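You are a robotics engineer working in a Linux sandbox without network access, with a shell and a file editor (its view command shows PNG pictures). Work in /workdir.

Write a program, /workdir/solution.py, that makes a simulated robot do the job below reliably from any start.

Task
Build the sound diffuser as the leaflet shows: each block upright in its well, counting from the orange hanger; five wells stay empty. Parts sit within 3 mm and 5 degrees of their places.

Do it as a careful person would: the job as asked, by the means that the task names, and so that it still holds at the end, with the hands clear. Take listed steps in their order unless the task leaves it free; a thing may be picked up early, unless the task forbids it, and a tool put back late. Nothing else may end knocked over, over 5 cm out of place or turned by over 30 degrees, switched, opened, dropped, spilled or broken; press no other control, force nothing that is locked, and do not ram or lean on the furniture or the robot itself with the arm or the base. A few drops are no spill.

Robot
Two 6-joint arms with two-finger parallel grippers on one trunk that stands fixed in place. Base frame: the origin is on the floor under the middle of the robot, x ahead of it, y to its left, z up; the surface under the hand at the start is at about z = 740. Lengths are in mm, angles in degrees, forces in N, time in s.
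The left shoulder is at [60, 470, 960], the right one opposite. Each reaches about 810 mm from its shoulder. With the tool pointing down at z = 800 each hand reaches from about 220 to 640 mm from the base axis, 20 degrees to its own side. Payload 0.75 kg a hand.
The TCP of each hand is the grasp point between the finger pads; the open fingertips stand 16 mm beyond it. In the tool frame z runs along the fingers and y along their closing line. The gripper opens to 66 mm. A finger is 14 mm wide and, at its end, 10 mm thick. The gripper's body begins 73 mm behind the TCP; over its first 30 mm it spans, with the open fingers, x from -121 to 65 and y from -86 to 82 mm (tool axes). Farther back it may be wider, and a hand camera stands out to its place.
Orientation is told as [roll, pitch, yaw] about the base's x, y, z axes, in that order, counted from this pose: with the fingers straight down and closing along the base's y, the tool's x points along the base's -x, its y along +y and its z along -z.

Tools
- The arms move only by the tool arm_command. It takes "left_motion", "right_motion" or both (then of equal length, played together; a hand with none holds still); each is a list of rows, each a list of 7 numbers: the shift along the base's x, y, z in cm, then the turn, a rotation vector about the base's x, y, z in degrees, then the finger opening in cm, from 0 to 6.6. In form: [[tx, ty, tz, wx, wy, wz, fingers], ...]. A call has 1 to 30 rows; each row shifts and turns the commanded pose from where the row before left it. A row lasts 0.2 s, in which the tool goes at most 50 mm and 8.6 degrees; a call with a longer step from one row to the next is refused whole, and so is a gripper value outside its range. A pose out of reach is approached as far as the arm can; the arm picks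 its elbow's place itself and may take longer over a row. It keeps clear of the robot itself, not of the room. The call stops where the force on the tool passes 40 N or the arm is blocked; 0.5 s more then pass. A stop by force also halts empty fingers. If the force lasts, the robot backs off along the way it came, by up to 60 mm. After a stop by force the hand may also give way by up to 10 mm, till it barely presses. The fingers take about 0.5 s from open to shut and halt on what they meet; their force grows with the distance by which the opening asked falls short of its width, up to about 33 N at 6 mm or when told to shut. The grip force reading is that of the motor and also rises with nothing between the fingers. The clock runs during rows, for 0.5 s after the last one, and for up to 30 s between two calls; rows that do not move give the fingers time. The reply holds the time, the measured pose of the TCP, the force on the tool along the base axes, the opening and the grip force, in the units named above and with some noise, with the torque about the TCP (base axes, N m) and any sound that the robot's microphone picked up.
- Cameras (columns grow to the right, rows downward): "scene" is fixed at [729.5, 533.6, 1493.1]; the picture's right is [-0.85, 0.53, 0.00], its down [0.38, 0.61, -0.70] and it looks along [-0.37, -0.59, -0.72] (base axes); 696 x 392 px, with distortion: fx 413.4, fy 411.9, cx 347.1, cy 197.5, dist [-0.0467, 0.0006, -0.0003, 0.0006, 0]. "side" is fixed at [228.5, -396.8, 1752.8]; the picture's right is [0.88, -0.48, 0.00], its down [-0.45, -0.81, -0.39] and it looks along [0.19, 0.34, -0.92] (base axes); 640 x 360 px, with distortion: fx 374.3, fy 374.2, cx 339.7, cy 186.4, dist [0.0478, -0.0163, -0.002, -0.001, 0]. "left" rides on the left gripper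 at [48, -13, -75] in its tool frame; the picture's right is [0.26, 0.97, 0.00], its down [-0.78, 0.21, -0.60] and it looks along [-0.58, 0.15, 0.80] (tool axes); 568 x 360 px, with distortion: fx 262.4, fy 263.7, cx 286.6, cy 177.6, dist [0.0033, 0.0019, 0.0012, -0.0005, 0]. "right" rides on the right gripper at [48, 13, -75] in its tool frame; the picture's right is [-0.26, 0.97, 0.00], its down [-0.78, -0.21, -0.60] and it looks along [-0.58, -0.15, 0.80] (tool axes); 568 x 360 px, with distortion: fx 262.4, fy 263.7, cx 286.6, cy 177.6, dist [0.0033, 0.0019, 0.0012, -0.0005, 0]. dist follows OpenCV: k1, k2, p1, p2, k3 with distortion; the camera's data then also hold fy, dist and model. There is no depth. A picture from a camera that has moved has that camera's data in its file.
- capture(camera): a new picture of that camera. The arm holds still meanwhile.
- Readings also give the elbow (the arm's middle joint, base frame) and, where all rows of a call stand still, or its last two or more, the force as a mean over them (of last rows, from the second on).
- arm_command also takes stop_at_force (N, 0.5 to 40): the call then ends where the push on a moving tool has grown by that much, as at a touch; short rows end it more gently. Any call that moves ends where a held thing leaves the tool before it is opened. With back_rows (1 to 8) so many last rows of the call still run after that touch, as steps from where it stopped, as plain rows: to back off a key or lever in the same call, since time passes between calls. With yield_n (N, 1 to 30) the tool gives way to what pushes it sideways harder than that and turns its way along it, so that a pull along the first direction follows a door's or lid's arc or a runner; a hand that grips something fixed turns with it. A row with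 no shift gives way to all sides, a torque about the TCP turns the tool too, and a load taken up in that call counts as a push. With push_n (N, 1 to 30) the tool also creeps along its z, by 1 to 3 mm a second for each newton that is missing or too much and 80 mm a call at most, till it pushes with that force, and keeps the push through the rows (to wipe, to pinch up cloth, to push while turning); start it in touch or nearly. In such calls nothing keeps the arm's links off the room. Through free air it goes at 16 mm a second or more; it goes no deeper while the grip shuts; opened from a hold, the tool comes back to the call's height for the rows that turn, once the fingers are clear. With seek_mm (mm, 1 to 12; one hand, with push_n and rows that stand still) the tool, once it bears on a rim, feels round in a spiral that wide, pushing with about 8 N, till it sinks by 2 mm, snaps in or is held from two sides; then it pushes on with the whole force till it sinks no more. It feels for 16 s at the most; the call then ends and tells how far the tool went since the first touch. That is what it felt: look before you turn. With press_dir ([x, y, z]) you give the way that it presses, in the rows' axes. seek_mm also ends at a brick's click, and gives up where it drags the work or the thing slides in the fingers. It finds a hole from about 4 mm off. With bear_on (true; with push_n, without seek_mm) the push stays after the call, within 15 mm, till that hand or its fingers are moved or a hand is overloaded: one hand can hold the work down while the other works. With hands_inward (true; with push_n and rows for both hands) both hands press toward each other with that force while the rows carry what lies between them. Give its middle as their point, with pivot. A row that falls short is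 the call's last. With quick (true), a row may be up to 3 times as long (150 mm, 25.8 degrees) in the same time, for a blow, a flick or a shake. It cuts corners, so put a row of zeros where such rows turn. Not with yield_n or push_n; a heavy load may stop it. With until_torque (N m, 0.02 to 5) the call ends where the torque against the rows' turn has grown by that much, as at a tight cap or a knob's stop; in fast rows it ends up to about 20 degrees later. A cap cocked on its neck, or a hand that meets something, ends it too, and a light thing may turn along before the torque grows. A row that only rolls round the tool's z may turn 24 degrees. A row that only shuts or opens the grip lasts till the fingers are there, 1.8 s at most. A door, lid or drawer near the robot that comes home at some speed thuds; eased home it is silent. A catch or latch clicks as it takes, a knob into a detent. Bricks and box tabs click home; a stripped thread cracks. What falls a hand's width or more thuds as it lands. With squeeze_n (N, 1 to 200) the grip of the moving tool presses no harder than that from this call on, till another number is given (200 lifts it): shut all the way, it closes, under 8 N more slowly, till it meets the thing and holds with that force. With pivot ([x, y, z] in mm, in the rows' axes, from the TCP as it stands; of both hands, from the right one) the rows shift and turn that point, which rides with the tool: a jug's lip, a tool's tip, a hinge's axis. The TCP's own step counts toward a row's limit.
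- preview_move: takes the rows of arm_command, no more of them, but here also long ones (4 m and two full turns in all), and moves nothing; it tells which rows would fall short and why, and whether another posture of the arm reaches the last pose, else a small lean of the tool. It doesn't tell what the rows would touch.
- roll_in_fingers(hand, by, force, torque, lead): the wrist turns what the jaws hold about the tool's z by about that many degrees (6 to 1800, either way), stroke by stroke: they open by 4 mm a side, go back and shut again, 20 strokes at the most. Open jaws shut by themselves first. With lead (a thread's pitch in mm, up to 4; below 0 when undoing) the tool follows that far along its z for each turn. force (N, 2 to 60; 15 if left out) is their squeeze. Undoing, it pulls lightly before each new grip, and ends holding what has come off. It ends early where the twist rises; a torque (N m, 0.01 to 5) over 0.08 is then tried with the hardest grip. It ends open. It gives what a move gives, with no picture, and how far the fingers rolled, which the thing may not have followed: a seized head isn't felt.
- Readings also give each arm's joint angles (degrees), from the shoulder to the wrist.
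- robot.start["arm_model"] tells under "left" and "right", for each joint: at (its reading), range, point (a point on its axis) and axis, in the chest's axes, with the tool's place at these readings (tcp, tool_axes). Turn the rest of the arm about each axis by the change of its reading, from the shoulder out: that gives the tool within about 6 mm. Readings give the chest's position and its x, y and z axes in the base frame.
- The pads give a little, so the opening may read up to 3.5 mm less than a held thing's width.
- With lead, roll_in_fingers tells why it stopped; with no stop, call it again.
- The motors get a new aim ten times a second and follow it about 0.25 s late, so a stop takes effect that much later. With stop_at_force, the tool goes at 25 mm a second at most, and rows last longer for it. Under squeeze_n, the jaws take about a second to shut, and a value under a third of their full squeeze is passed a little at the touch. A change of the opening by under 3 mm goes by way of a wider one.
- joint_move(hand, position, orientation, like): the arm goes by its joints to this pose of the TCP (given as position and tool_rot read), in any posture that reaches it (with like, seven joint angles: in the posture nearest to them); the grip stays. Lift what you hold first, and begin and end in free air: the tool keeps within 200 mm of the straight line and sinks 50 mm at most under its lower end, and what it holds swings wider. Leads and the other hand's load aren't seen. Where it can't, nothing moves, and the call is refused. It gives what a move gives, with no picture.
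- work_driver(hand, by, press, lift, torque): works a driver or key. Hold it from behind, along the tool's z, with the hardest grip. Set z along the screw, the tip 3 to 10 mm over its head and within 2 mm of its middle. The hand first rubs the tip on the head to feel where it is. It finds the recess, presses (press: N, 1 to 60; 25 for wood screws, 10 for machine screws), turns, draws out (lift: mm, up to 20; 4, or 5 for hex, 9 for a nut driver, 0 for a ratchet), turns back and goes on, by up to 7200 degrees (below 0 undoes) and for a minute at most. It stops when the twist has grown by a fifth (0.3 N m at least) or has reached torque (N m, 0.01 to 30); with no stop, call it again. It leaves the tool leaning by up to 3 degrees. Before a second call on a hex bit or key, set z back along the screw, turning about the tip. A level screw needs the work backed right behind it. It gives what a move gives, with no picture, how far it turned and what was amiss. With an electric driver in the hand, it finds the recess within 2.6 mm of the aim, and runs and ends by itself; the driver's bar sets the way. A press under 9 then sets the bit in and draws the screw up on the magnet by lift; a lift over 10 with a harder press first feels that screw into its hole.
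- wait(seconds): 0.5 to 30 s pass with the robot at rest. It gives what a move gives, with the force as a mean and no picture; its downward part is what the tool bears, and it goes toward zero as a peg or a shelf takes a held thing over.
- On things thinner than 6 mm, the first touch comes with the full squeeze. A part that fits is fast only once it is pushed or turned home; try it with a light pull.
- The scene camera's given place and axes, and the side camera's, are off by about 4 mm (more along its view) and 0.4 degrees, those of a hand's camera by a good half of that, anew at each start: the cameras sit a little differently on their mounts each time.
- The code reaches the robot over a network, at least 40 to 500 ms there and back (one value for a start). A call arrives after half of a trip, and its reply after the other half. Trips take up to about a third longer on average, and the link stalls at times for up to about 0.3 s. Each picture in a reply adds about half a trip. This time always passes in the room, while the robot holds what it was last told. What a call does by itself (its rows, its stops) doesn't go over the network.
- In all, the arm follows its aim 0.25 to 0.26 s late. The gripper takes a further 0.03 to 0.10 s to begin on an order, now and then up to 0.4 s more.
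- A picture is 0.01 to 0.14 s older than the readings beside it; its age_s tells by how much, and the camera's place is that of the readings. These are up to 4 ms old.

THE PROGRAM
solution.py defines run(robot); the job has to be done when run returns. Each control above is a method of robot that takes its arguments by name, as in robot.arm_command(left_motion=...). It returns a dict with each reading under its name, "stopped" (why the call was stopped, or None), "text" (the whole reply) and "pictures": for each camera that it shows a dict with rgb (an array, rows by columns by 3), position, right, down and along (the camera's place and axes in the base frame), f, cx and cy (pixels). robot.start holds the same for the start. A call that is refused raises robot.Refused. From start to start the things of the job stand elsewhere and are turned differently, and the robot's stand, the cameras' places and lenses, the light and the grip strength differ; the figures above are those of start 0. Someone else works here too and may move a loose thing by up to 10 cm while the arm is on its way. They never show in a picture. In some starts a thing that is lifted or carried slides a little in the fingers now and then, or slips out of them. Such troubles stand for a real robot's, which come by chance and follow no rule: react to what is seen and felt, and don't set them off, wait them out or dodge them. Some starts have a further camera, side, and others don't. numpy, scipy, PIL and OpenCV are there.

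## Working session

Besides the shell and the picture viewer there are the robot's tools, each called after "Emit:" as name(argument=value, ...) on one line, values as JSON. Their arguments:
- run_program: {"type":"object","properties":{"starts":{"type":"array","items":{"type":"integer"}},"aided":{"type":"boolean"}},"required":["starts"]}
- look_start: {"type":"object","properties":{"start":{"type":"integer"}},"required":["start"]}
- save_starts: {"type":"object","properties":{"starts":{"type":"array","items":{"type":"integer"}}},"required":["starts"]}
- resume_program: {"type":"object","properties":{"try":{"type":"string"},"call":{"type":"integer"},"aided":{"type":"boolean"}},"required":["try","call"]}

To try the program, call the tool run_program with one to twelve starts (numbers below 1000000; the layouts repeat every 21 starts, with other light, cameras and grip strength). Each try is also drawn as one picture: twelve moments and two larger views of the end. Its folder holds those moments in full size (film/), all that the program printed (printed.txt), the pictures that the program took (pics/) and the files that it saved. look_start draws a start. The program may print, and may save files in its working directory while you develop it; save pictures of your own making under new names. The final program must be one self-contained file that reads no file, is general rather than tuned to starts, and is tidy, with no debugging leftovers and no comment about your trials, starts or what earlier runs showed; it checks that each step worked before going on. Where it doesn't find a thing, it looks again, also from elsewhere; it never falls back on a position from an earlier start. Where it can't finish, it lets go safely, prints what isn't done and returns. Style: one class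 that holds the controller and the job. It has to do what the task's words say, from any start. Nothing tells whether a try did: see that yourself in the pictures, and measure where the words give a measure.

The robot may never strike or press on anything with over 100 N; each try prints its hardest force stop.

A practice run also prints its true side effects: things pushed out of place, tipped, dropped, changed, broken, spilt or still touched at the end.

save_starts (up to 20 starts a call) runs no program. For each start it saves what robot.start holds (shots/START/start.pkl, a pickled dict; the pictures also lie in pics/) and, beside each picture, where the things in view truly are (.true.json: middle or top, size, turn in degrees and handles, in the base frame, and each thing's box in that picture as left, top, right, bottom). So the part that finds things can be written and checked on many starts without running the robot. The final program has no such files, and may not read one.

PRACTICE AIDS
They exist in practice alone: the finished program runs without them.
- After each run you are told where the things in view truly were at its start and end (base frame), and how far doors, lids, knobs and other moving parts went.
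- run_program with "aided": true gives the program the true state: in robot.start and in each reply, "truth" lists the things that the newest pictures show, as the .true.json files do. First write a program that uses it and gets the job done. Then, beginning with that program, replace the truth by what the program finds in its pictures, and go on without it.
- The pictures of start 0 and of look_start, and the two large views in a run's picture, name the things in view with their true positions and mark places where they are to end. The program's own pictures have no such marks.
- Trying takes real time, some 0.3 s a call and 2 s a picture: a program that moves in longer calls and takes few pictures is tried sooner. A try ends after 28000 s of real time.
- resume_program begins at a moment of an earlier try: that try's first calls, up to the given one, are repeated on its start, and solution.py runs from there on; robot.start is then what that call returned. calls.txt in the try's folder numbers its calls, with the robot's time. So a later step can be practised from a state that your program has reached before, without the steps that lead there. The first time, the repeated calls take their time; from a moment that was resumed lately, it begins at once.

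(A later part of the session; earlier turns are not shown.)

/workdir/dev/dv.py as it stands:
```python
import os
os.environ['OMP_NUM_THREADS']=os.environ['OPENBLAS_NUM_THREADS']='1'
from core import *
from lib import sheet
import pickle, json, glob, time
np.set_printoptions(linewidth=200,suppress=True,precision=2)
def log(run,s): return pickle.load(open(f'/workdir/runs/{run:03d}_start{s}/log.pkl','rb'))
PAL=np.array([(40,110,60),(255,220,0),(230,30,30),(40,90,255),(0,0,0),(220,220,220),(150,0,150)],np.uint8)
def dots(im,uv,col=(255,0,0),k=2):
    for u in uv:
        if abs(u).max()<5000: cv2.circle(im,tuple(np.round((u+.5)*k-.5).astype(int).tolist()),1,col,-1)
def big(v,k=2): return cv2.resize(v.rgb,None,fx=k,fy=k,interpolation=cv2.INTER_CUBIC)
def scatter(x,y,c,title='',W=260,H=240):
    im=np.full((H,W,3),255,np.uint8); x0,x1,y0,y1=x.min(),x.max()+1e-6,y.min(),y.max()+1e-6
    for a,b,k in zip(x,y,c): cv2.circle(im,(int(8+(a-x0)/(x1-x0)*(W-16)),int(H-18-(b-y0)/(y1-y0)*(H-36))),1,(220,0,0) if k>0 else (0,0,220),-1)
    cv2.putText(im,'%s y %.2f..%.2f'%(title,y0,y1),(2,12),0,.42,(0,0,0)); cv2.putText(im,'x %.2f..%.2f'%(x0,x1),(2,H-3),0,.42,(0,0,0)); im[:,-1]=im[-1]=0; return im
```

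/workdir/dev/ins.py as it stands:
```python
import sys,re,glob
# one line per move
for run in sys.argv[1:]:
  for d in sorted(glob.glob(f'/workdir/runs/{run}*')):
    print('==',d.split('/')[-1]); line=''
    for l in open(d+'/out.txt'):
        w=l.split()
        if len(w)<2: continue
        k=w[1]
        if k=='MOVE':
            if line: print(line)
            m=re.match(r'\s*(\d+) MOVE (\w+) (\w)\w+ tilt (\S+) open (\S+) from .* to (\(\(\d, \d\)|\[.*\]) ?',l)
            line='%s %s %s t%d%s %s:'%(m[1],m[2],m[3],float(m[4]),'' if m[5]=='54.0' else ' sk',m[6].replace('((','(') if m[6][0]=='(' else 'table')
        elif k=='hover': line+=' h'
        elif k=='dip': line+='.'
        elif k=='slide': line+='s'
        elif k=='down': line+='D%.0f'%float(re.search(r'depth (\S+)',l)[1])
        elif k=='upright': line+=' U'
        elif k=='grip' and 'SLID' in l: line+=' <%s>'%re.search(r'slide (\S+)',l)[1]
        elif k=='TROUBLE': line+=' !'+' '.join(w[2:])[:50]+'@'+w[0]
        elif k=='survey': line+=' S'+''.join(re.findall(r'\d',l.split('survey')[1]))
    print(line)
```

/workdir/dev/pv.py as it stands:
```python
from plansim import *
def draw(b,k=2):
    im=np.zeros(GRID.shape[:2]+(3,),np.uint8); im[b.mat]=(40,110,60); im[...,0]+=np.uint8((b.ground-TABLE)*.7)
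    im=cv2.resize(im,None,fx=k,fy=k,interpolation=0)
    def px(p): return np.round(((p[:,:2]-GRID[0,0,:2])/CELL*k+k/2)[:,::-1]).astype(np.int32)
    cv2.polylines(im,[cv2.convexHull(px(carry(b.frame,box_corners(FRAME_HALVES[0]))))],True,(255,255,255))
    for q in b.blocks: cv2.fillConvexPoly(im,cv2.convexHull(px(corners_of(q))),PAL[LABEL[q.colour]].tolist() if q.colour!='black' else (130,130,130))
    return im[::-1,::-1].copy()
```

```bash
cd /workdir/dev && python ins.py 016 2>&1 | cut -c1-230 | head -130; grep -h "inspect" ../runs/016_start9/out.txt | tail -22
```

```text
== 016_start17
 S5555
92 yellow r t25 (0, 4): !a yellow block is not where it should be@97 S5555
147 yellow r t20 (0, 4): h.sD8 U
169 yellow l t25 (2, 3): h..sD5D6D11 U
196 yellow l t10 (3, 2): h...sD8 U
225 yellow l t15 (1, 0): h..sD7D8 U
251 blue l t15 table:
272 yellow l t35 (4, 1): h.sD4 h.sD8 U
303 red r t50 (0, 2): h..sD3 h...sD4D5 h.sD6D9 U
347 red l t20 (3, 3): h..sD5D11 U
375 red r t20 (1, 4): h..sD8 U
403 red r t35 (2, 1): h.sD6D9 U
428 red r t35 sk (4, 0): <11.1> <1.9> h.sD6D9 U
456 blue l t30 (1, 2): <1.9> <1.7> h..sD5D10 U
487 blue l t20 (0, 0): h.sD8 U
512 blue l t35 (2, 4): h...sD8 U
545 blue l t5 (3, 1): h.sD8 U
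570 blue l t55 sk (4, 3): h..sD4D9 U !the blue block is not seated@601 S5555
650 black r t55 table:
667 black r t45 (0, 3): h...sD5D5D5 h <9.9> h.sD5D4D4D4 h <12.7> h..sD9 U
739 black r t10 (3, 4): h.sD8 U !the black block is not seated@763 S5555
812 black r t0 table:
828 black l t25 (1, 1): h <1.7>...sD5D9 U
860 black r t20 (4, 2): h..sD4D4D5 h <8.5> h h.sD7D9 U
912 black r t20 table: <2.3> <2.4>
933 black l t10 (2, 0): h..sD7D10 U
== 016_start19
 S5555
92 yellow l t0 table:
111 yellow r t25 (0, 4): h.sD7D10 U
139 yellow l t25 (2, 3): h.sD7D9 U
167 yellow l t10 (1, 0): h..sD7D8 U
198 yellow l t10 (3, 2): h...sD8 U
226 yellow l t0 (4, 1): h..sD8 U
251 red r t52 (0, 2): <1.8> <1.7> h <1.7> h h..sD9 U
285 red r t15 (3, 3): <1.5> h..sD7D8 U
315 red r t25 (1, 4): <1.6> <1.5> h h h.sD7D10 U
356 red r t40 sk (2, 1): <1.5> <1.9> <2.0> h...sD6D10 U
387 red r t5 table:
407 red r t35 (4, 0): h h h.sD8 U
444 blue l t35 (1, 2): h....sD8 U
477 blue l t25 (0, 0): h.sD6D10 U
505 blue r t10 (2, 4): h..sD7D10 U
534 blue l t40 (3, 1): h.sD7D9 U
561 blue l t45 (4, 3): <2.2> <3.9> h <7.7> h <11.1> h...sD8 U
602 black r t50 (0, 3): <3.2> <2.6> h...sD5D5D4 h <8.8> h.sD9 U
648 black r t10 (3, 4): h.sD6D9 U
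672 black l t30 (1, 1): <5.4> h..sD6D10 U
704 black r t20 (4, 2): h..sD7D10 U
732 black l t35 (2, 0): h..sD8 U S4555 S4555 S4555 !a yellow block is missing@886 S3555 S3555 S3555 !a yellow block is missing@1003 S5555
== 016_start20
 S5554 S5555
126 yellow r t25 sk table: <6.8>
144 yellow r t52 (0, 4): <1.8> h...sD7D11 U
174 yellow l t20 (2, 3): h..sD4D4 h...sD8 U
214 yellow l t10 (1, 0): h..sD5D11 U
239 yellow l t5 (3, 2): h.sD8 U
266 blue l t5 table:
285 yellow l t50 (4, 1): <1.6> h h..sD8 U
327 red r t40 (1, 4): !a red block is not where it should be@334 S5555
382 red r t40 (1, 4): h..sD5D5 h..sD8 U
417 red l t47 sk (0, 2): <2.1> <2.0> h..sD8 U
442 red r t30 (3, 3): h h...sD8 U
479 red r t0 table:
496 red l t30 (2, 1): h h h h...sD8 U
542 black r t25 table:
561 red r t45 table: <1.6> <1.7> <1.6>
587 red l t40 (4, 0): h h h h..sD8 U
632 blue l t40 (2, 4): <1.8> <2.6> h <1.8> h <2.0> h <2.2> h h...sD8 U
684 blue l t30 (1, 2): h..sD7D8 U
712 blue l t25 (0, 0): h..sD8 U
739 blue l t15 (4, 3): h..sD7D10 U
766 blue l t5 (3, 1): h h <27.0>. h <4.7> h <20.4> <1.8> h.sD5D10 U
832 black l t52 (0, 3): h..sD5D8 U
858 black l t30 (3, 4): <2.3> h <4.4> h h h..sD6D9 U
905 black r t0 table:
924 black l t25 (1, 1): h...sD4D4 h <3.5> h.sD8 U
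970 black r t40 (4, 2): <4.6> <6.1> h <6.1> h <13.8> h <11.0> h <2.8> <4.3> h.sD7D8 U
1028 black r t57 table: <8.5>
1049 black l t10 (2, 0): h..sD7D11 U S4555 S4555 S4555 !a yellow block is missing@1203 S4555 S4555 S4555 !a yellow block is missing@1319
== 016_start9
 S5555
92 yellow l t30 (1, 0): h h...sD8 U
125 yellow r t20 (0, 4): h h.sD7D9 U
157 yellow l t-15 (4, 1): h..sD7D10 U
186 blue r t0 table:
206 yellow r t5 (2, 3): h..sD7D9 U
231 blue l t20 table:
250 yellow l t30 (3, 2): h..sD4D6D8 U
283 red r t0 (3, 3): h..sD7D10 U
312 red r t25 (0, 2): h <3.9> h..sD5D11 U
343 red r t10 (2, 1): h...sD10 U
374 red r t5 (4, 0): h.sD7D10 U
401 red r t0 sk (1, 4): <9.7> <2.9> h...sD5D5 h.sD6D9 U
439 blue r t45 (0, 0): <1.9> h <3.0> h...sD8 U
470 blue r t15 (1, 2): h h..sD8 U
508 blue l t25 (3, 1): h...sD4D4D5 h <10.8> h <3.2> h..sD10 U
559 blue l t5 table: <1.6>
581 blue r t5 (2, 4): h h..sD7D9 U
614 blue l t40 (4, 3): h <1.6> h.sD9 U
648 black r t30 (1, 1): h....sD5D5 h <5.9> h..sD8 U
700 black r t0 (3, 4): h..sD7D10 U
725 black r t40 (2, 0): <1.7> <1.7> h <1.9>....sD5D10 U
763 black r t25 (0, 3): h..sD6D10 U
789 black l t55 (4, 2): <2.3> <2.1> <5.4> h..sD5D9 U S4555 S4555 S4555 !a yellow block is missing@954 S4555 S4555 S4555 !a yellow block is missing@1073 S4555 S4555 S4555 !a yellow block is missing@1191
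 968   inspect yellow (3, 2) [-0.6 -0.4 -0.3  1.3 -1.3  1.6] 42 63 0.62  
 968   inspect yellow (4, 1) [ 1.   0.3  0.5  1.5 -3.9  0.6] 133 158 0.91 WAS IS
1087   inspect black (0, 3) [-0.1 -0.2  0.2 -0.4 -0.8  0.3] 405 423 0.93 WAS IS
1087   inspect black (1, 1) [-0.  -0.9 -0.3 -0.5 -0.6  0. ] 328 360 0.98 WAS IS
1087   inspect black (2, 0) [-0.5 -0.6  0.  -0.  -0.2  0.3] 421 465 0.96 WAS IS
1087   inspect black (3, 4) [-0.7  1.4  0.7  1.2 -2.5  0.4] 26 39 0.98 WAS IS
1087   inspect black (4, 2) [-0.4  0.6 -0.5  0.2  0.   0.3] 366 400 1.00 WAS IS
1087   inspect blue (0, 0) [-0.3 -0.   0.2 -0.2 -1.   0.8] 273 278 0.98 WAS IS
1087   inspect blue (1, 2) [ 0.7 -0.4 -0.6  0.4 -0.7  0.1] 261 293 0.85 WAS IS
1087   inspect blue (2, 4) [-0.2  0.2  0.8 -0.2 -1.6  0.4] 76 77 0.96 WAS IS
1087   inspect blue (3, 1) [-0.2  0.2 -0.1 -0.2 -0.1  0.4] 381 406 0.82 WAS IS
1087   inspect blue (4, 3) [ 0.7  0.4 -0.7  0.3 -0.5  0.1] 124 149 0.93 WAS IS
1087   inspect red (0, 2) [-0.1  0.6  0.7  0.2 -0.8 -0.4] 56 57 1.00 WAS IS
1087   inspect red (1, 4) [ 0.4 -0.1 -0.7 -0.6 -1.1 -0.2] 133 154 0.97 WAS IS
1087   inspect red (2, 1) [-0.9  0.5  1.3  1.   1.2 -0.4] 86 110 0.76 WAS IS
1087   inspect red (3, 3) [-0.6  0.3  0.8 -0.5  0.5 -0.6] 90 98 0.81 WAS IS
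1087   inspect red (4, 0) [ 1.   0.3  0.2 -0.7 -1.4 -0.1] 156 167 0.92 WAS IS
1087   inspect yellow (0, 4) [-0.4  0.4  0.5  1.1 -0.6 -1.6] 48 57 0.76 WAS IS
1087   inspect yellow (1, 0) [-0.7  0.5  0.4  1.6 -1.7 -0. ] 48 64 0.80 WAS IS
1087   inspect yellow (2, 3) [-0.3  0.6  0.6 -0.9  0.7 -0.4] 101 114 0.96 WAS IS
1087   inspect yellow (3, 2) [-0.5 -0.2 -0.4  1.3 -0.8  1. ] 48 61 0.67  
1087   inspect yellow (4, 1) [ 0.9  0.7  0.9  2.1 -3.8  1. ] 137 157 0.91 WAS IS
```

```bash
cd /workdir/dev && cat ins.py vv.py hv.py; ls ../runs/016_start9/views | tail -12; cat ../runs/016_start9/printed.txt | tail
```

```text
import sys,re,glob
# one line per move
for run in sys.argv[1:]:
  for d in sorted(glob.glob(f'/workdir/runs/{run}*')):
    print('==',d.split('/')[-1]); line=''
    for l in open(d+'/out.txt'):
        w=l.split()
        if len(w)<2: continue
        k=w[1]
        if k=='MOVE':
            if line: print(line)
            m=re.match(r'\s*(\d+) MOVE (\w+) (\w)\w+ tilt (\S+) open (\S+) from .* to (\(\(\d, \d\)|\[.*\]) ?',l)
            line='%s %s %s t%d%s %s:'%(m[1],m[2],m[3],float(m[4]),'' if m[5]=='54.0' else ' sk',m[6].replace('((','(') if m[6][0]=='(' else 'table')
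        elif k=='hover': line+=' h'
        elif k=='dip': line+='.'
        elif k=='slide': line+='s'
        elif k=='down': line+='D%.0f'%float(re.search(r'depth (\S+)',l)[1])
        elif k=='upright': line+=' U'
        elif k=='grip' and 'SLID' in l: line+=' <%s>'%re.search(r'slide (\S+)',l)[1]
        elif k=='TROUBLE': line+=' !'+' '.join(w[2:])[:50]+'@'+w[0]
        elif k=='survey': line+=' S'+''.join(re.findall(r'\d',l.split('survey')[1]))
    print(line)
from dv import *
from dbg import undump
def load(run,call): return undump(glob.glob(f'../runs/{run}/views/{call:04d}.pkl')[0])
def panel(v,blocks,frame=None,k=1):
    im=big(v,k); im=np.uint8(255*(im/255.)**0.6)
    for b in blocks:
        _,px,_,_=edge_sites(v,b.pose,partial(block_edges,half_size(b.colour)),[o for o in blocks if o is not b]); dots(im,px[::2],(255,0,255),k)
    return np.hstack([im,cv2.resize(PAL[v.labels],None,fx=k,fy=k,interpolation=0)])
if __name__=='__main__':
    R=[]
    for a in sys.argv[1:]:
        run,call=a.split(':'); v,f,B,A=load(run,int(call)); R.append(panel(v,B))
    cv2.imwrite('z.png',np.vstack(R)[...,::-1])
from vv import *
from pv import builder
def held(run,call):
    v,f,B,A=load(run,call); a=A[v.name]; k=a['held']
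    return v,f,B,a,k
if __name__=='__main__':
    R=[]
    for s in sys.argv[1:]:
        run,call=s.split(':'); v,f,B,a,k=held(run,int(call))
        if k is None: k=min(B,key=lambda k:np.linalg.norm(k.pose[:2,3]-v.tool[:2,3]))
        im=np.uint8(255*(v.rgb/255.)**0.55); im=cv2.resize(im,None,fx=2,fy=2,interpolation=cv2.INTER_CUBIC)
        _,px,_,_=edge_sites(v,k.pose,partial(block_edges,half_size(k.colour)),[]); dots(im,px,(255,0,255),2)
        im=im[:460,250:900]; cv2.putText(im,s,(5,450),0,.6,(255,255,255)); R.append(im)
    R+=[0*R[0]]*(-len(R)%2)
    cv2.imwrite('z.png',np.vstack([np.hstack(R[i:i+2]) for i in range(0,len(R),2)])[...,::-1])
1167.pkl
1169.pkl
1171.pkl
1173.pkl
1177.pkl
1179.pkl
1181.pkl
1183.pkl
1185.pkl
1187.pkl
1189.pkl
1191.pkl
Trouble: a yellow block is missing.
Trouble: a yellow block is missing.
Trouble: a yellow block is missing.
Not done: these wells (row, column) are not filled: {'yellow': [(3, 2)], 'red': [], 'blue': [], 'black': []}
```

```bash
cd /workdir/dev && ls ../runs/016_start9/views | sed -n '/107[0-9]\|108[0-9]/p' | tr '\n' ' '; python vv.py 016_start9:1081 016_start9:1083 016_start9:1085 016_start9:1087; grep -n "MOVE" ../runs/016_start20/out.txt | sed -n '22,30p'
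```

```text
1071.pkl 1073.pkl 1079.pkl 1081.pkl 1083.pkl 1085.pkl 1087.pkl 1089.pkl 583: 832 MOVE black left tilt 52.5 open 54.0 from [ 404. -181.] -47 to ((0, 3), array([-1, -1])) 1 cost 1.0
603: 858 MOVE black left tilt 30.0 open 54.0 from [356.   8.] -48 to ((3, 4), array([-1, -1])) -89 cost 0.5
642: 905 MOVE black right tilt 0.0 open 54.0 from [ 522. -295.] 80 to [372. -48.] 7 cost 2.3
654: 924 MOVE black left tilt 25.0 open 54.0 from [372. -48.] -83 to ((1, 1), array([1, 1])) 1 cost 0.3
690: 970 MOVE black right tilt 40.0 open 54.0 from [ 622. -166.] -7 to ((4, 2), array([-1,  1])) 91 cost 0.5
736:1028 MOVE black right tilt 57.5 open 54.0 from [ 685. -141.] 72 to [372.  28.] 1 cost 3.3
752:1049 MOVE black left tilt 10.0 open 54.0 from [369.  31.] 2 to ((2, 0), array([1, 1])) 1 cost 0.1
```

View /workdir/dev/z.png

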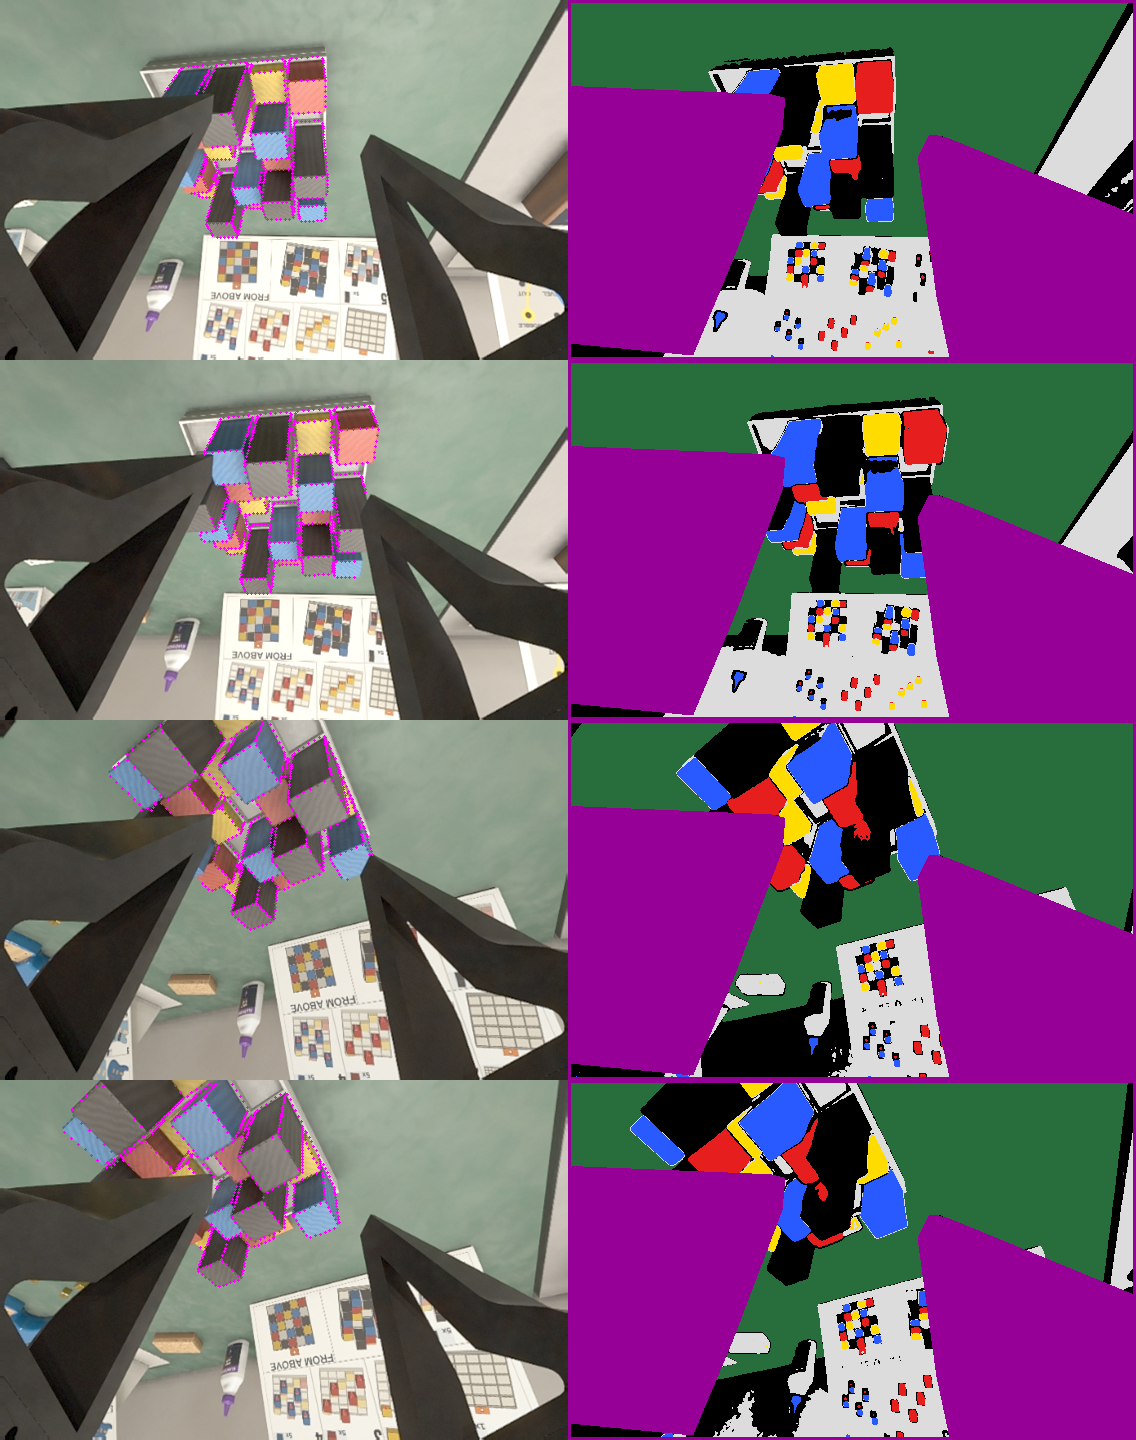

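```bash
cd /workdir/dev && awk '$1>=766 && $1<832' ../runs/016_start20/out.txt | cut -c1-170; awk '$1>=970 && $1<1028' ../runs/016_start20/out.txt | cut -c1-170
```

```text
 766   confirm [ 1.6  0.3 -1.3  0.1 -0.7  0.3] 82 89 1.00
 766 MOVE blue left tilt 5.0 open 54.0 from [361. 122.] 0 to ((3, 1), array([-1, -1])) 1 cost 0.1
 769   strangers 0 0 801
 771   confirm [ 0.2  0.1  0.4 -0.  -0.  -1.9] 82 112 1.00
 772    settle [1.3 0.8 0.1] [ 0.  -0.2  0.4] F [ 0.  -2.2  2.8]
 774   gripped 37.0 lies [ 1.1  1.  -0.6 -0.  -0.1 -0.1] fit [-0.5  0.4  0.8 -0.1  0.  -0.6] 75 90
 774   grip [-0.1 -0.1  0.1 -0.   0.  -0.2] 76 91 0.99 0 slide 0.2 
 777   grip [-0.  -0.1 -0.5 -0.1 -0.1 -0.1] 89 91 1.00 0 slide 0.5 
 777   frame [-0.1  0.  -0. ] 45 47 [0.2 0.1 0.2] 0 8
 779    settle [ 0.2 -0.5  1.7] [-0.1 -0.4 -0.1] F [ 1.  -0.9  3.3]
 780   grip [-0.1 -0.1 -0.3 -0.1 -0.2 -0.2] 85 91 0.92 0 slide 0.4 
 781    low back [ 0.1 -0.3] depth -15.5 rot [-0.1 -0.2 -0. ] F [ 1.5 -1.4  2.9]
 782    hover back [3.6 2.2] depth -7.4 rot [ 5.7 -6.2  0.2] F [ 2.5 -0.3  3.1]
 783   grip [ 0.2  0.1 -0.5  0.  -0.2 -0.1] 78 91 0.64 7 slide 0.6 
 784    aim back [1.1 2.9] depth -3.3 rot [ 5.9 -6.1  0.1] F [ 3.6 -2.5  1.8]
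 785    aim back [0.6 3.5] depth -2.3 rot [ 6.  -6.   0.1] F [-5.2  6.7  1.7]
 786    aim back [0.5 3.8] depth -0.7 rot [ 6.4 -5.6  0.2] F [-9.1 10.  -0.4]
 788    hover back [2.4 2.6] depth -6.8 rot [ 6. -6.  0.] F [ 1.  -1.3  2.3]
 789   grip [ 0.6  0.2 27.   0.  -0.3  0. ] 37 67 0.77 7 slide 27.0 SLID
 790    aim back [-0.  -0.4] depth -32.4 rot [ 5.9 -6.4 -0.1] F [ 1.8 -1.6  2.4]
 791    aim back [0.6 0.2] depth -30.7 rot [ 5.9 -6.4 -0.1] F [ 0.8 -1.8  2.8]
 792    aim back [2.6 2.7] depth -28.9 rot [ 6.  -6.3 -0.2] F [ 1.1 -2.3  1.7]
 793    dip back [8.5 0.4] depth -22.1 rot [ 5.2 -8.1 -0.4] F [-5.1  2.8 24.3]
 795    hover back [ 8.6 -0.7] depth -22.7 rot [ 5.1 -7.3  0. ] F [ 0.8  0.1 14.9]
 796   grip [-1.   0.1 -2.3  0.3  4.6 -0. ] 38 67 0.80 7 slide 4.7 SLID
 797    aim back [ 4.5 -0.8] depth -21.3 rot [ 4.9 -3.1  0.2] F [ 5.7 -5.  15.3]
 798    aim back [ 2.5 -0.5] depth -20.6 rot [ 4.6 -3.3  0. ] F [ 5.6 -6.3 14.4]
 799    aim back [ 1.6 -0.3] depth -20.2 rot [ 4.4 -3.5 -0. ] F [ 6.1 -6.  14.8]
 800    aim back [ 1.3 -0.5] depth -20.0 rot [ 4.2 -3.8 -0.1] F [ 6.2 -8.1 15.5]
 801    aim back [ 0.  -0.4] depth -19.4 rot [ 4.  -3.8 -0.3] F [ 4.6 -7.4 16.2]
 802    aim back [-0.4 -0.2] depth -19.1 rot [ 4.  -3.8 -0.4] F [ 1.7 -5.9 16.7]
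 804    hover back [-0.  -2.4] depth -17.1 rot [ 6.  -6.6 -0.6] F [-3.8  2.6 15.3]
 805   grip [ 0.3 -0.1  3.4  0.2 -3.8 -0. ] 39 65 0.58 7 slide 4.6 
 806    aim back [ 0.2 -2.4] depth -17.0 rot [ 6.  -6.7 -0.5] F [-4.   1.3 16.5]
 807    aim back [ 0.2 -2.4] depth -16.9 rot [ 6.  -6.7 -0.6] F [-5.4  0.7 18.7]
 808    aim back [ 0.3 -2.3] depth -16.8 rot [ 5.8 -6.8 -0.8] F [-4.8 -0.8 20.1]
 809    aim back [ 0.4 -2.2] depth -16.8 rot [ 5.7 -6.8 -0.8] F [-6.8 -0.7 20.5]
 810    aim back [ 1.1 -2.3] depth -16.8 rot [ 5.4 -6.9 -1. ] F [-7.2 -0.4 22.3]
 811    aim back [ 2.9 -2.1] depth -17.0 rot [ 5.1 -7.1 -1. ] F [-5.8 -1.8 22.7]
 815   grip [ -0.7  -0.4 -20.4  -0.1  -0.4   0. ] 68 83 0.71 1 slide 20.4 SLID
 815   frame [0.3 0.1 0.1] 41 41 [0.2 0.1 0.2] 0 8
 818    settle [ 0.5 -0.3 -0. ] [-0.1 -0.1 -0.2] F [ 1.7 -1.   3.2]
 819   grip [ 0.5  0.1 -1.7  0.1 -0.5 -0.1] 78 87 0.91 0 slide 1.8 SLID
 820    settle [ 0.   0.  -1.3] [-0.  -0.1  0.1] F [-8.8  7.9 -0.9]
 821   grip [ 0.1 -0.  -0.2 -0.  -0.1 -0.2] 77 87 0.97 0 slide 0.3 
 822    low back [0.3 1.1] depth -14.9 rot [-0.1 -0.1  0.1] F [ 1.9 -1.8  2.7]
 823    hover back [2.7 1.9] depth -6.7 rot [ 5.8 -6.   0.2] F [ 1.6 -0.4  2.6]
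 824   grip [ 0.3  0.1 -0.2  0.1 -0.1  0.1] 71 88 0.66 7 slide 0.4 
 825    dip back [2. 2.] depth 3.2 rot [ 5.8 -6.1  0.2] F [ 2.3 -0.8  2.2]
 826    slide back [0.3 0.8] depth 3.7 rot [ 6.2 -6.2  0.4] F [-3.9  7.8  0.7]
 827    down back [0.4 0.4] depth 5.1 rot [ 6.2 -6.3  0.2] F [-1.6  5.5  5.5]
 828    down back [0.7 0.2] depth 10.4 rot [ 6.3 -6.3  0.3] F [0.8 3.7 3.2]
 829    upright back [ 0.1 -0.7] depth 10.2 rot [ 0.4 -0.6 -0.1] F [ 3.  -3.7 -5.3]
 970   confirm [ 1.5  1.  -1.3  0.5 -1.2  0.2] 71 78 0.95
 970 MOVE black right tilt 40.0 open 54.0 from [ 622. -166.] -7 to ((4, 2), array([-1,  1])) 91 cost 0.5
 975   strangers 0 0 159
 977   confirm [ 0.6  0.6 -0.6 -0.  -0.  -0.7] 64 64 0.98
 978    settle [-0.4  0.1  1. ] [ 0.3 -0.1  0.2] F [-1.4 -2.3  1.9]
 980   gripped 37.3 lies [-2.4 -0.7 -3.  -0.1  0.2 -0. ] fit [ 1.2  0.3  0.9  0.2 -0.3 -0. ] 37 64
 980   grip [ 0.3 -0.   4.4  0.  -1.3  0. ] 46 65 0.88 7 slide 4.6 SLID
 983   grip [-0.2 -0.2 -6.   0.1  0.5  0.1] 63 64 1.00 1 slide 6.1 SLID
 983   frame [ 0.7 -0.2  0.1] 24 26 [0.3 0.2 0.2] 0 6
 983   frame [ 0.7 -0.2  0.1] 24 26 [0.3 0.2 0.2] 0 6
 985   grip [ 0.4  0.  -0.1  0.1  0.1 -0.1] 64 64 1.00 0 slide 0.5 
 985   frame [ 0.5  0.3 -0.1] 18 18 [0.4 0.2 0.4] 0 4
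 985   frame [ 0.5  0.3 -0.1] 17 17 [0.4 0.3 0.4] 0 4
 987   grip [ 0.3  0.1 -0.2  0.1  0.2 -0. ] 60 64 1.00 0 slide 0.6 
 987   frame [ 0.3 -1.   0.1] 55 56 [0.2 0.2 0.1] 0 7
 989    settle [ 1.4 -0.8  1.9] [ 0.2 -0.2 -0.5] F [0.4 1.8 3. ]
 990   grip [ 0.2  0.   0.   0.2  0.3 -0.1] 59 64 1.00 0 slide 0.6 
 991    low back [-0.6 -1.4] depth -16.1 rot [ 0.4 -0.  -0. ] F [1.5 0.4 2.9]
 992    hover back [2.4 1.5] depth -7.9 rot [-5.7 -6.2 -0.1] F [0.9 0.1 3.2]
 993   grip [-0.5  0.1  1.2 -0.   5.9 -0.1] 44 65 0.94 7 slide 6.1 SLID
 994    aim back [-0.3  7.5] depth -1.5 rot [-12.   -5.9  -0.2] F [ -8.9 -11.2   0.2]
 995    aim back [1.9 5. ] depth -1.4 rot [-12.   -6.1   0.1] F [ -9.4 -11.8  -0.7]
 996    aim back [2.6 3.5] depth -1.1 rot [-12.  -6.   0.] F [ -9.2 -11.4  -0.1]
 997    aim back [2.8 3.1] depth -1.5 rot [-12.  -6.   0.] F [ -8.4 -11.4  -0.2]
 999    hover back [1.3 3.9] depth -5.1 rot [-6.2 -6.   0.2] F [-3.  -3.2  2.2]
1000   grip [  2.3   0.1 -11.6   0.2  -6.1  -0. ] 41 63 0.87 7 slide 13.8 SLID
1002    hover back [1.9 2.5] depth -7.1 rot [-6. -6.  0.] F [-1.2 -2.4  1.7]
1003   grip [-0.  -0.  10.8  0.   2.3 -0. ] 50 64 0.85 7 slide 11.0 SLID
1004    aim back [-0.4  4.5] depth -11.6 rot [-8.6 -5.7 -0. ] F [ -9.5 -10.5  -1. ]
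1005    aim back [1.5 1.3] depth -9.6 rot [-8.6 -5.7  0.1] F [ -8.4 -11.4  -0.4]
1007    hover back [3.4 2. ] depth -7.5 rot [-5.7 -6.2  0.2] F [ 0.6 -0.6  2.3]
1008   grip [-0.3 -0.1  0.5 -0.   2.7 -0. ] 46 65 0.91 7 slide 2.8 SLID
1009    aim back [0.7 3.2] depth -4.3 rot [-8.4 -6.3  0.2] F [-2.6 -4.5  1.2]
1010    aim back [0.5 3.3] depth -0.2 rot [-8.7 -6.1  0.3] F [ -8.8 -10.4  -0.1]
1014   grip [ 0.  -0.2 -1.  -0.2 -4.5  0.1] 64 64 1.00 0 slide 4.3 SLID
1014   frame [0.4 0.6 0. ] 27 27 [0.3 0.2 0.2] 0 6
1016    settle [-0.8  1.1  2.3] [0.2 0.  0.1] F [0.4 0.1 2.7]
1017   grip [ 0.   0.1  0.1  0.1  0.3 -0.1] 60 64 1.00 0 slide 0.3 
1018    low back [ 2.  -0.1] depth -15.2 rot [ 0.2 -0.2 -0.3] F [0.7 0.3 2.4]
1019    hover back [2.7 1.8] depth -8.2 rot [-5.6 -6.3  0.1] F [0.9 0.4 2.2]
1020   grip [ 0.1  0.1  0.2  0.   0.4 -0.1] 53 64 0.94 6 slide 0.5 
1021    dip back [2.4 1.4] depth 2.5 rot [-5.6 -6.3  0.2] F [-0.4  1.3  2.3]
1022    slide back [ 0.6 -0. ] depth 5.0 rot [-5.8 -6.4  0. ] F [ -5.7 -10.4   1.6]
1023    down back [ 0.5 -1.8] depth 7.1 rot [-5.7 -6.6 -0.1] F [-1.3 -3.8  2.7]
1024    down back [ 0.8 -1.8] depth 7.8 rot [-5.7 -6.6 -0.1] F [ 0.4 -2.8  2.9]
1025    upright back [-0.3 -1.3] depth 8.7 rot [-0.4 -0.6 -0.2] F [-1.5  1.3  1.5]
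```

```bash
cd /workdir/dev && awk '$1>=667 && $1<765' ../runs/016_start17/out.txt | cut -c1-170; awk '$1>=561 && $1<648' ../runs/016_start19/out.txt | cut -c1-170
```

```text
 667   confirm [-1.4 -2.4 -0.7  0.  -0.   1.1] 50 66 1.00
 667 MOVE black right tilt 45.0 open 54.0 from [ 521. -264.] -57 to ((0, 3), array([ 1, -1])) 1 cost 0.8
 670   strangers 0 0 56
 672   confirm [ 0.6 -0.5 -0.4  0.  -0.  -1.1] 54 68 1.00
 673    settle [ 0.4 -0.   1.1] [-0.1  0.   0.1] F [-7.5 -5.6  2.6]
 675   gripped 37.2 lies [-0.   1.   0.4  0.1 -0.   0. ] fit [ 1.6 -0.2 -0.3 -0.2 -0.5  0. ] 64 64
 675   grip [-0.7  0.1  0.4 -0.2 -0.6  0. ] 59 62 1.00 0 slide 1.3 
 678   grip [-1.1  0.1  0.2 -0.2 -0.4 -0. ] 62 62 1.00 0 slide 1.5 
 678   frame [ 0.3 -0.2 -0. ] 36 36 [0.2 0.2 0.1] 0 9
 680    settle [-0.4  1.   1. ] [ 0.1 -0.3  0.1] F [-3.6 -6.9  0.2]
 681   grip [-0.4  0.   0.2 -0.1 -0.3  0. ] 60 62 1.00 0 slide 0.7 
 682    low back [-0.1  0.8] depth -16.5 rot [ 0.2 -0.2  0.1] F [0.8 0.8 2.6]
 683    hover back [4.  1.6] depth -3.6 rot [5.6 6.1 0.2] F [3.8 4.4 1.4]
 684   grip [-0.8  0.1  0.2 -0.2 -0.2 -0. ] 61 62 1.00 0 slide 1.0 
 685    aim back [3.2 0.2] depth -3.8 rot [ 5.5  6.2 -0.1] F [ -9.9 -10.8  -0.1]
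 686    aim back [1.6 1.5] depth -3.2 rot [ 5.6  6.1 -0.2] F [ -9.2 -10.6  -0.6]
 687    dip back [0.9 2.9] depth 1.1 rot [5.7 6.1 0. ] F [-2.4 -1.7  2.2]
 688    dip back [0.2 3.7] depth 1.0 rot [5.8 5.9 0.1] F [-0.6  0.3  2.3]
 689    dip back [-0.2  3.9] depth 2.8 rot [5.8 5.9 0.1] F [-0.1 -0.9  1.2]
 690    slide back [-2.4  1.3] depth 4.9 rot [5.9 6.1 0.1] F [-9.9 -8.7  1.4]
 691    down back [-3.2  1.4] depth 5.1 rot [6.  6.1 0.1] F [-9.5 -9.2  5.6]
 692    down back [-6.7  1.8] depth 4.7 rot [6.2 5.7 0.4] F [-9.5 -8.1  7.2]
 693    down back [-11.2   1.4] depth 4.7 rot [6.4 5.2 0.5] F [-2.1 -1.3 10.9]
 695    hover back [3.2 2.1] depth -6.3 rot [6.  6.2 0.2] F [-4.  -4.   1.6]
 696   grip [-5.1 -0.  -0.4 -0.2  5.2 -0. ] 57 60 1.00 0 slide 9.9 SLID
 697    aim back [12.4  0.4] depth -2.8 rot [ 5.6 11.6  0.2] F [-10.  -10.6   0.1]
 698    aim back [9.8 2.3] depth -2.6 rot [ 5.7 11.5  0.1] F [-10.3 -11.2  -0.2]
 699    aim back [7.9 2.3] depth -1.4 rot [ 5.7 11.6  0.1] F [-10.3 -11.4  -0.3]
 700    aim back [5.3 2.8] depth -2.4 rot [ 5.8 11.6  0. ] F [-11.1 -11.1  -0.1]
 701    aim back [3.  2.3] depth -1.5 rot [ 5.7 11.6  0.1] F [-11.2 -11.4  -0.4]
 703    hover back [4.2 2. ] depth -3.7 rot [5.8 6.2 0.1] F [3.6 3.7 1.2]
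 704   grip [-0.2  0.   0.  -0.1  0.1 -0. ] 59 61 1.00 0 slide 0.2 
 705    aim back [3.5 1.1] depth -3.8 rot [ 5.8  6.3 -0.1] F [-8.8 -9.7 -0.6]
 706    aim back [2.  1.6] depth -4.0 rot [ 6.   6.2 -0.3] F [ -9.9 -10.   -1. ]
 707    dip back [1.5 2.2] depth 3.4 rot [5.7 6.4 0. ] F [-6.4 -6.9  1.6]
 708    slide back [-2.2 -0.3] depth 3.5 rot [5.9 6.5 0. ] F [-6.1 -5.4  1.4]
 709    down back [-3.1  1.2] depth 4.7 rot [6.1 6.4 0.3] F [-5.8 -3.2  4.6]
 710    down back [-6.1  0.9] depth 4.3 rot [6.2 5.9 0.6] F [-8.8 -7.1  7. ]
 711    down back [-10.7   0.7] depth 4.3 rot [6.6 5.4 0.4] F [-3.3 -1.9  8.6]
 712    down back [-14.    0.8] depth 4.5 rot [6.9 4.9 0.5] F [-3.4 -0.6 10.7]
 714    hover back [2.3 2.4] depth -10.0 rot [ 5.7  5.9 -0.2] F [-1.5 -2.4  2.2]
 715   grip [-6.3  0.1 -0.5 -0.   7.1 -0. ] 36 38 1.00 0 slide 12.7 SLID
 716    aim back [15.1  1.3] depth -4.2 rot [ 5.4 13.2 -0. ] F [-6.9 -8.3  0.9]
 717    aim back [12.5  0.8] depth -1.8 rot [ 5.7 13.2  0. ] F [-10.3 -10.7   0.3]
 718    aim back [10.3  2.5] depth -2.6 rot [ 5.9 13.2  0. ] F [ -9.3 -10.8   0.6]
 719    aim back [7.5 2.5] depth -2.3 rot [ 5.9 13.2 -0. ] F [-10.  -10.9   0.2]
 720    aim back [6.  2.5] depth -1.3 rot [ 5.9 13.3 -0.1] F [ -8.7 -10.1   0.2]
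 721    aim back [2.7 2. ] depth -2.0 rot [ 5.8 13.3 -0. ] F [-10.3  -9.3   1.2]
 725   grip [-1.   0.1 -0.2  0.   0.5 -0. ] 36 36 1.00 0 slide 1.5 
 725   frame [ 0.2 -0.5  0. ] 38 38 [0.2 0.1 0.1] 0 10
 727    settle [-0.7 -0.2  1.9] [ 0.4 -0.1  0.3] F [-0.3  1.8  3.5]
 728   grip [-0.1 -0.   0.2 -0.  -0.2  0. ] 34 38 0.97 0 slide 0.3 
 729    low back [ 0.5 -0.7] depth -13.8 rot [-0.4  0.1 -0. ] F [-1.3 -3.2  2.5]
 730    hover back [2.7 2.6] depth -7.1 rot [5.9 5.9 0.1] F [1.9 1.  2.4]
 731   grip [-0.5  0.1  0.1  0.   0.3 -0. ] 38 38 1.00 0 slide 0.8 
 732    dip back [1.9 2.7] depth 1.3 rot [6.  5.9 0.1] F [0.2 0.9 2.7]
 733    dip back [2.1 1.9] depth 3.7 rot [6.  5.9 0.1] F [-1.3 -0.7  3. ]
 734    slide back [-1.5 -0.6] depth 4.2 rot [6.1 6.  0.2] F [-6.7 -7.9  3. ]
 735    down back [-1.2  0.2] depth 8.9 rot [6.  6.2 0.4] F [-2.7  1.   4.5]
 736    upright back [-1.7 -0.8] depth 8.5 rot [0.6 0.5 0. ] F [ -5.8 -10.5   1.9]
 739   confirm [ 0.3 -0.3 -1.2 -0.1 -0.9  0.3] 62 62 1.00
 739 MOVE black right tilt 10.0 open 54.0 from [ 591. -375.] 3 to ((3, 4), array([-1,  1])) 1 cost 0.3
 741   strangers 0 0 1111
 743   confirm [-0.2 -0.1 -0.3 -0.   0.  -0.4] 115 115 1.00
 744    settle [ 0.2 -0.9  0.2] [ 0.2 -0.2  0.2] F [ 1.1 -0.7  3.3]
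 746   gripped 37.2 lies [ 0.1 -0.7 -0.4 -0.1 -0.1  0.2] fit [-0.1  0.4 -0.4 -0.2  0.1 -0.3] 104 104
 746   grip [-0.  -0.   0.  -0.   0.  -0.1] 104 104 1.00 0 slide 0.0 
 749   grip [ 0.1  0.  -0.3  0.1 -0.1 -0. ] 104 104 1.00 0 slide 0.3 
 749   frame [-0.   0.1  0. ] 41 41 [0.2 0.1 0.1] 0 7
 751    settle [0.2 0.9 1.6] [ 0.3 -0.3 -0.1] F [0.9 1.  2.5]
 752   grip [ 0.2 -0.  -0.   0.1  0.1 -0.1] 86 103 1.00 0 slide 0.3 
 753    low back [1.7 0.4] depth -14.3 rot [-0.1 -0.2  0. ] F [-1.   0.   3.6]
 754    hover back [3.7 2.6] depth -7.6 rot [-5.7 -6.4 -0.2] F [0.9 0.  2.5]
 755   grip [ 0.4  0.5 -0.7  0.  -0.3 -0.1] 72 108 0.94 7 slide 1.1 
 756    aim back [2.1 1.2] depth -6.4 rot [-5.6 -6.4 -0.1] F [1.4 0.4 3. ]
 757    dip back [2.  0.9] depth 2.5 rot [-5.7 -6.4  0. ] F [0.9 1.2 2.7]
 758    slide back [-0.7 -0.6] depth 3.3 rot [-5.8 -6.5 -0.3] F [ 1.2 -0.9  2.3]
 759    down back [-0.4 -0.5] depth 8.1 rot [-5.8 -6.7 -0.3] F [ 3.1 -1.1  3.3]
 760    upright back [-0.9 -0. ] depth 11.3 rot [-0.7 -0.5 -0.3] F [ 8.1 10.7 -2.3]
 763   confirm [-5.   3.3 -0.1  3.7  5.5 -3.4] 60 90 0.96
 763 TROUBLE the black block is not seated
 561   confirm [ 0.3 -0.5 -0.8 -0.4 -1.2 -0.6] 51 64 1.00
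 561 MOVE blue left tilt 45.0 open 54.0 from [733. 281.] 16 to ((4, 3), array([-1, -1])) -90 cost 0.9
 564   strangers 0 0 75
 566   confirm [-0.1  1.4 -0.2 -0.  -0.  -0.1] 49 66 1.00
 567    settle [ 0.1 -0.7  0. ] [-0.2  0.2  0.2] F [-1.8  0.3  2.4]
 569   gripped 37.2 lies [ 1.3 -1.1  0.1 -0.2 -0.1  0.3] fit [ 0.2  1.5  0.5  0.1 -0.1 -0.3] 48 59
 569   grip [-0.1 -0.   0.3 -0.   1.  -0. ] 49 59 1.00 1 slide 0.8 
 572   grip [-0.9 -0.1  0.3 -0.   0.8 -0. ] 57 59 1.00 0 slide 1.5 
 572   frame [-0.4  0.2  0. ] 32 34 [0.3 0.1 0.2] 0 15
 575    settle [-0.9  1.5  0.5] [0.1 0.3 0.3] F [0.6 0.1 2.8]
 576   grip [-0.6  0.1  0.6  0.1 -2.2 -0. ] 46 59 1.00 7 slide 2.2 SLID
 577    settle [ 0.2 -0.2 -0.1] [-0.1  0.2  0.2] F [-6.8  6.7 -0.1]
 578   grip [ 0.6  0.1  3.7 -0.   0.6  0.1] 45 63 0.94 7 slide 3.9 SLID
 579    settle [ 0.   0.4 -0. ] [0.1 0.2 0.2] F [ 0.2 -0.9  3. ]
 580   grip [-0.1  0.  -1.1 -0.   0.3  0.2] 43 62 0.92 7 slide 1.1 
 581    low back [0.1 0.5] depth -13.6 rot [ 0.1  0.1 -0.1] F [ 0.1 -1.5  3.1]
 582    hover back [2. 3.] depth -7.8 rot [ 5.7 -6.2 -0. ] F [ 1.3 -0.6  3.2]
 583   grip [-0.1 -0.1  7.2  0.   3.5  0.1] 49 73 0.71 7 slide 7.7 SLID
 584    aim back [-0.   5.9] depth -8.2 rot [ 9.6 -5.9  0.3] F [-4.3  7.3  2.2]
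 585    aim back [2.3 3.2] depth -6.8 rot [ 9.6 -6.2  0.1] F [-6.1  7.2  2. ]
 587    hover back [3.9 4.4] depth -8.9 rot [ 6.  -6.2  0.3] F [-1.2  2.5  4.4]
 588   grip [ -0.2   0.  -11.1  -0.   -0.5   0.2] 42 60 1.00 7 slide 11.1 SLID
 590    hover back [2.8 2.9] depth -5.8 rot [ 6.2 -6.4 -0.2] F [-0.1  1.5  2.6]
 591   grip [0.2 0.  0.1 0.  0.4 0.1] 49 62 1.00 7 slide 0.4 
 592    aim back [1.3 3.3] depth -2.0 rot [ 6.5 -6.2 -0.3] F [-3.3  4.3  2.5]
 593    aim back [1.  3.6] depth 0.1 rot [ 6.7 -6.1 -0.3] F [-5.1  7.   1.3]
 594    dip back [1. 3.] depth 0.8 rot [ 6.7 -5.9  0. ] F [-3.5  4.8  3. ]
 595    dip back [1.5 2. ] depth 1.9 rot [ 6.5 -6.   0.1] F [-2.4  3.3  3.3]
 596    dip back [1.2 1.8] depth 2.9 rot [ 6.5 -6.  -0.1] F [-3.4  5.8  3.9]
 597    slide back [1.6 0. ] depth 4.6 rot [ 6.5 -6.3  0.2] F [-2.1  5.9  1.6]
 598    down back [ 1.8 -0.1] depth 7.6 rot [ 6.6 -6.2  0.5] F [-3.6  6.8  5.3]
 599    upright back [ 1.5 -0.2] depth 10.5 rot [ 0.5 -0.8  0.3] F [-1.2 -0.5  3.2]
 602   confirm [ 0.5  0.8 -0.9  0.  -0.9  0.2] 57 68 1.00
 602 MOVE black right tilt 50.0 open 54.0 from [ 668. -142.] -7 to ((0, 3), array([ 1, -1])) 0 cost 0.8
 607   strangers 0 0 42
 609   confirm [-0.1 -0.  -0.5 -0.  -0.  -0.2] 51 66 1.00
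 610    settle [ 0.9 -0.4  1.6] [ 0.1 -0.2  0. ] F [0.7 1.2 3.4]
 612   gripped 37.2 lies [ 0.7  0.3  0.6 -0.1 -0.3  0.3] fit [ 2.  -0.8 -0.5 -0.  -0.5 -0.1] 62 63
 612   grip [-0.7  0.1  0.3 -0.  -0.3 -0.1] 61 62 0.98 0 slide 1.1 
 615   grip [-2.2  0.3  0.8  0.   1.  -0.1] 57 59 1.00 0 slide 3.2 SLID
 615   frame [0.6 0.2 0.1] 43 43 [0.2 0.1 0.1] 0 10
 617    settle [-0.  -0.5  3.4] [ 0.2 -0.3 -0. ] F [ 1.6 -0.5  2.8]
 618    settle [-0.6 -1.2  0.3] [-0.1 -0.1 -0.2] F [-10.8 -15.4  -1.7]
 619   grip [ 1.  -0.1 -0.4 -0.  -1.7  0. ] 53 60 0.98 0 slide 2.6 SLID
 620    settle [-0.5  0.1 -0.1] [0.  0.2 0.2] F [-10.4 -14.3  -2.7]
 621   grip [ 0.2 -0.1 -0.1 -0.1  0.1  0. ] 60 61 1.00 0 slide 0.4 
 622    low back [0.2 2.5] depth -15.7 rot [0.2 0.1 0.2] F [2.2 2.7 2.9]
 623    hover back [3.8 1.8] depth -4.8 rot [ 5.8  6.1 -0.1] F [-0.7 -0.4  1.3]
 624   grip [ 0.1 -0.  -0.1 -0.   0.2 -0. ] 56 60 1.00 0 slide 0.2 
 625    aim back [3.9 0.5] depth -2.0 rot [ 5.6  6.3 -0.2] F [-8.4 -9.3  0.9]
 626    aim back [3.1 1.1] depth -0.7 rot [ 5.7  6.4 -0.3] F [-10.6 -12.5  -0.5]
 627    dip back [2.1 2. ] depth 1.2 rot [ 5.7  6.4 -0.2] F [-5.1 -5.7  1.3]
 628    dip back [1.4 2.5] depth 2.3 rot [ 5.6  6.3 -0. ] F [-1.  -1.4  0.8]
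 629    dip back [1.4 2.3] depth 2.8 rot [ 5.6  6.4 -0.1] F [-5.4 -5.8  1.9]
 630    slide back [-2.7 -0.2] depth 3.1 rot [ 5.9  6.4 -0.1] F [-6.5 -4.3  1.8]
 631    down back [-3.2  0.8] depth 5.0 rot [5.9 6.3 0.2] F [-7.9 -5.7  5.7]
 632    down back [-7.3  0.9] depth 4.6 rot [6.1 5.8 0.3] F [-4.2 -1.8  7. ]
 633    down back [-10.2   0.6] depth 4.3 rot [6.5 5.4 0.3] F [-1.9 -0.4  9. ]
 635    hover back [3.2 1.3] depth -7.1 rot [5.8 6.1 0. ] F [-4.6 -4.2  1.7]
 636   grip [-4.  -0.2 -0.7 -0.1  5.2  0. ] 54 59 1.00 0 slide 8.8 SLID
 637    aim back [12.6  0.3] depth -0.5 rot [ 5.3 11.6  0.1] F [-11.2 -12.4   0.2]
 639    hover back [2.5 3.1] depth -8.1 rot [ 5.9  5.9 -0.1] F [0.3 0.3 2. ]
 640   grip [ 0.1 -0.  -0.  -0.1 -0.1  0. ] 60 60 1.00 0 slide 0.2 
 641    aim back [2.  2.4] depth -6.6 rot [ 6.   5.9 -0.2] F [2.2 3.  2.5]
 642    dip back [2.4 2. ] depth 3.8 rot [6.  6.1 0.1] F [-0.7 -0.1  1.7]
 643    slide back [-2.2 -0.6] depth 4.6 rot [6.2 6.2 0.1] F [-1.7  0.   2.9]
 644    down back [-1.5 -0.1] depth 9.1 rot [6.1 6.4 0.3] F [-3.4 -3.1  2.8]
 645    upright back [-1.7 -0.5] depth 9.5 rot [ 0.6  0.4 -0.2] F [ -6.9 -11.4   2.1]
```

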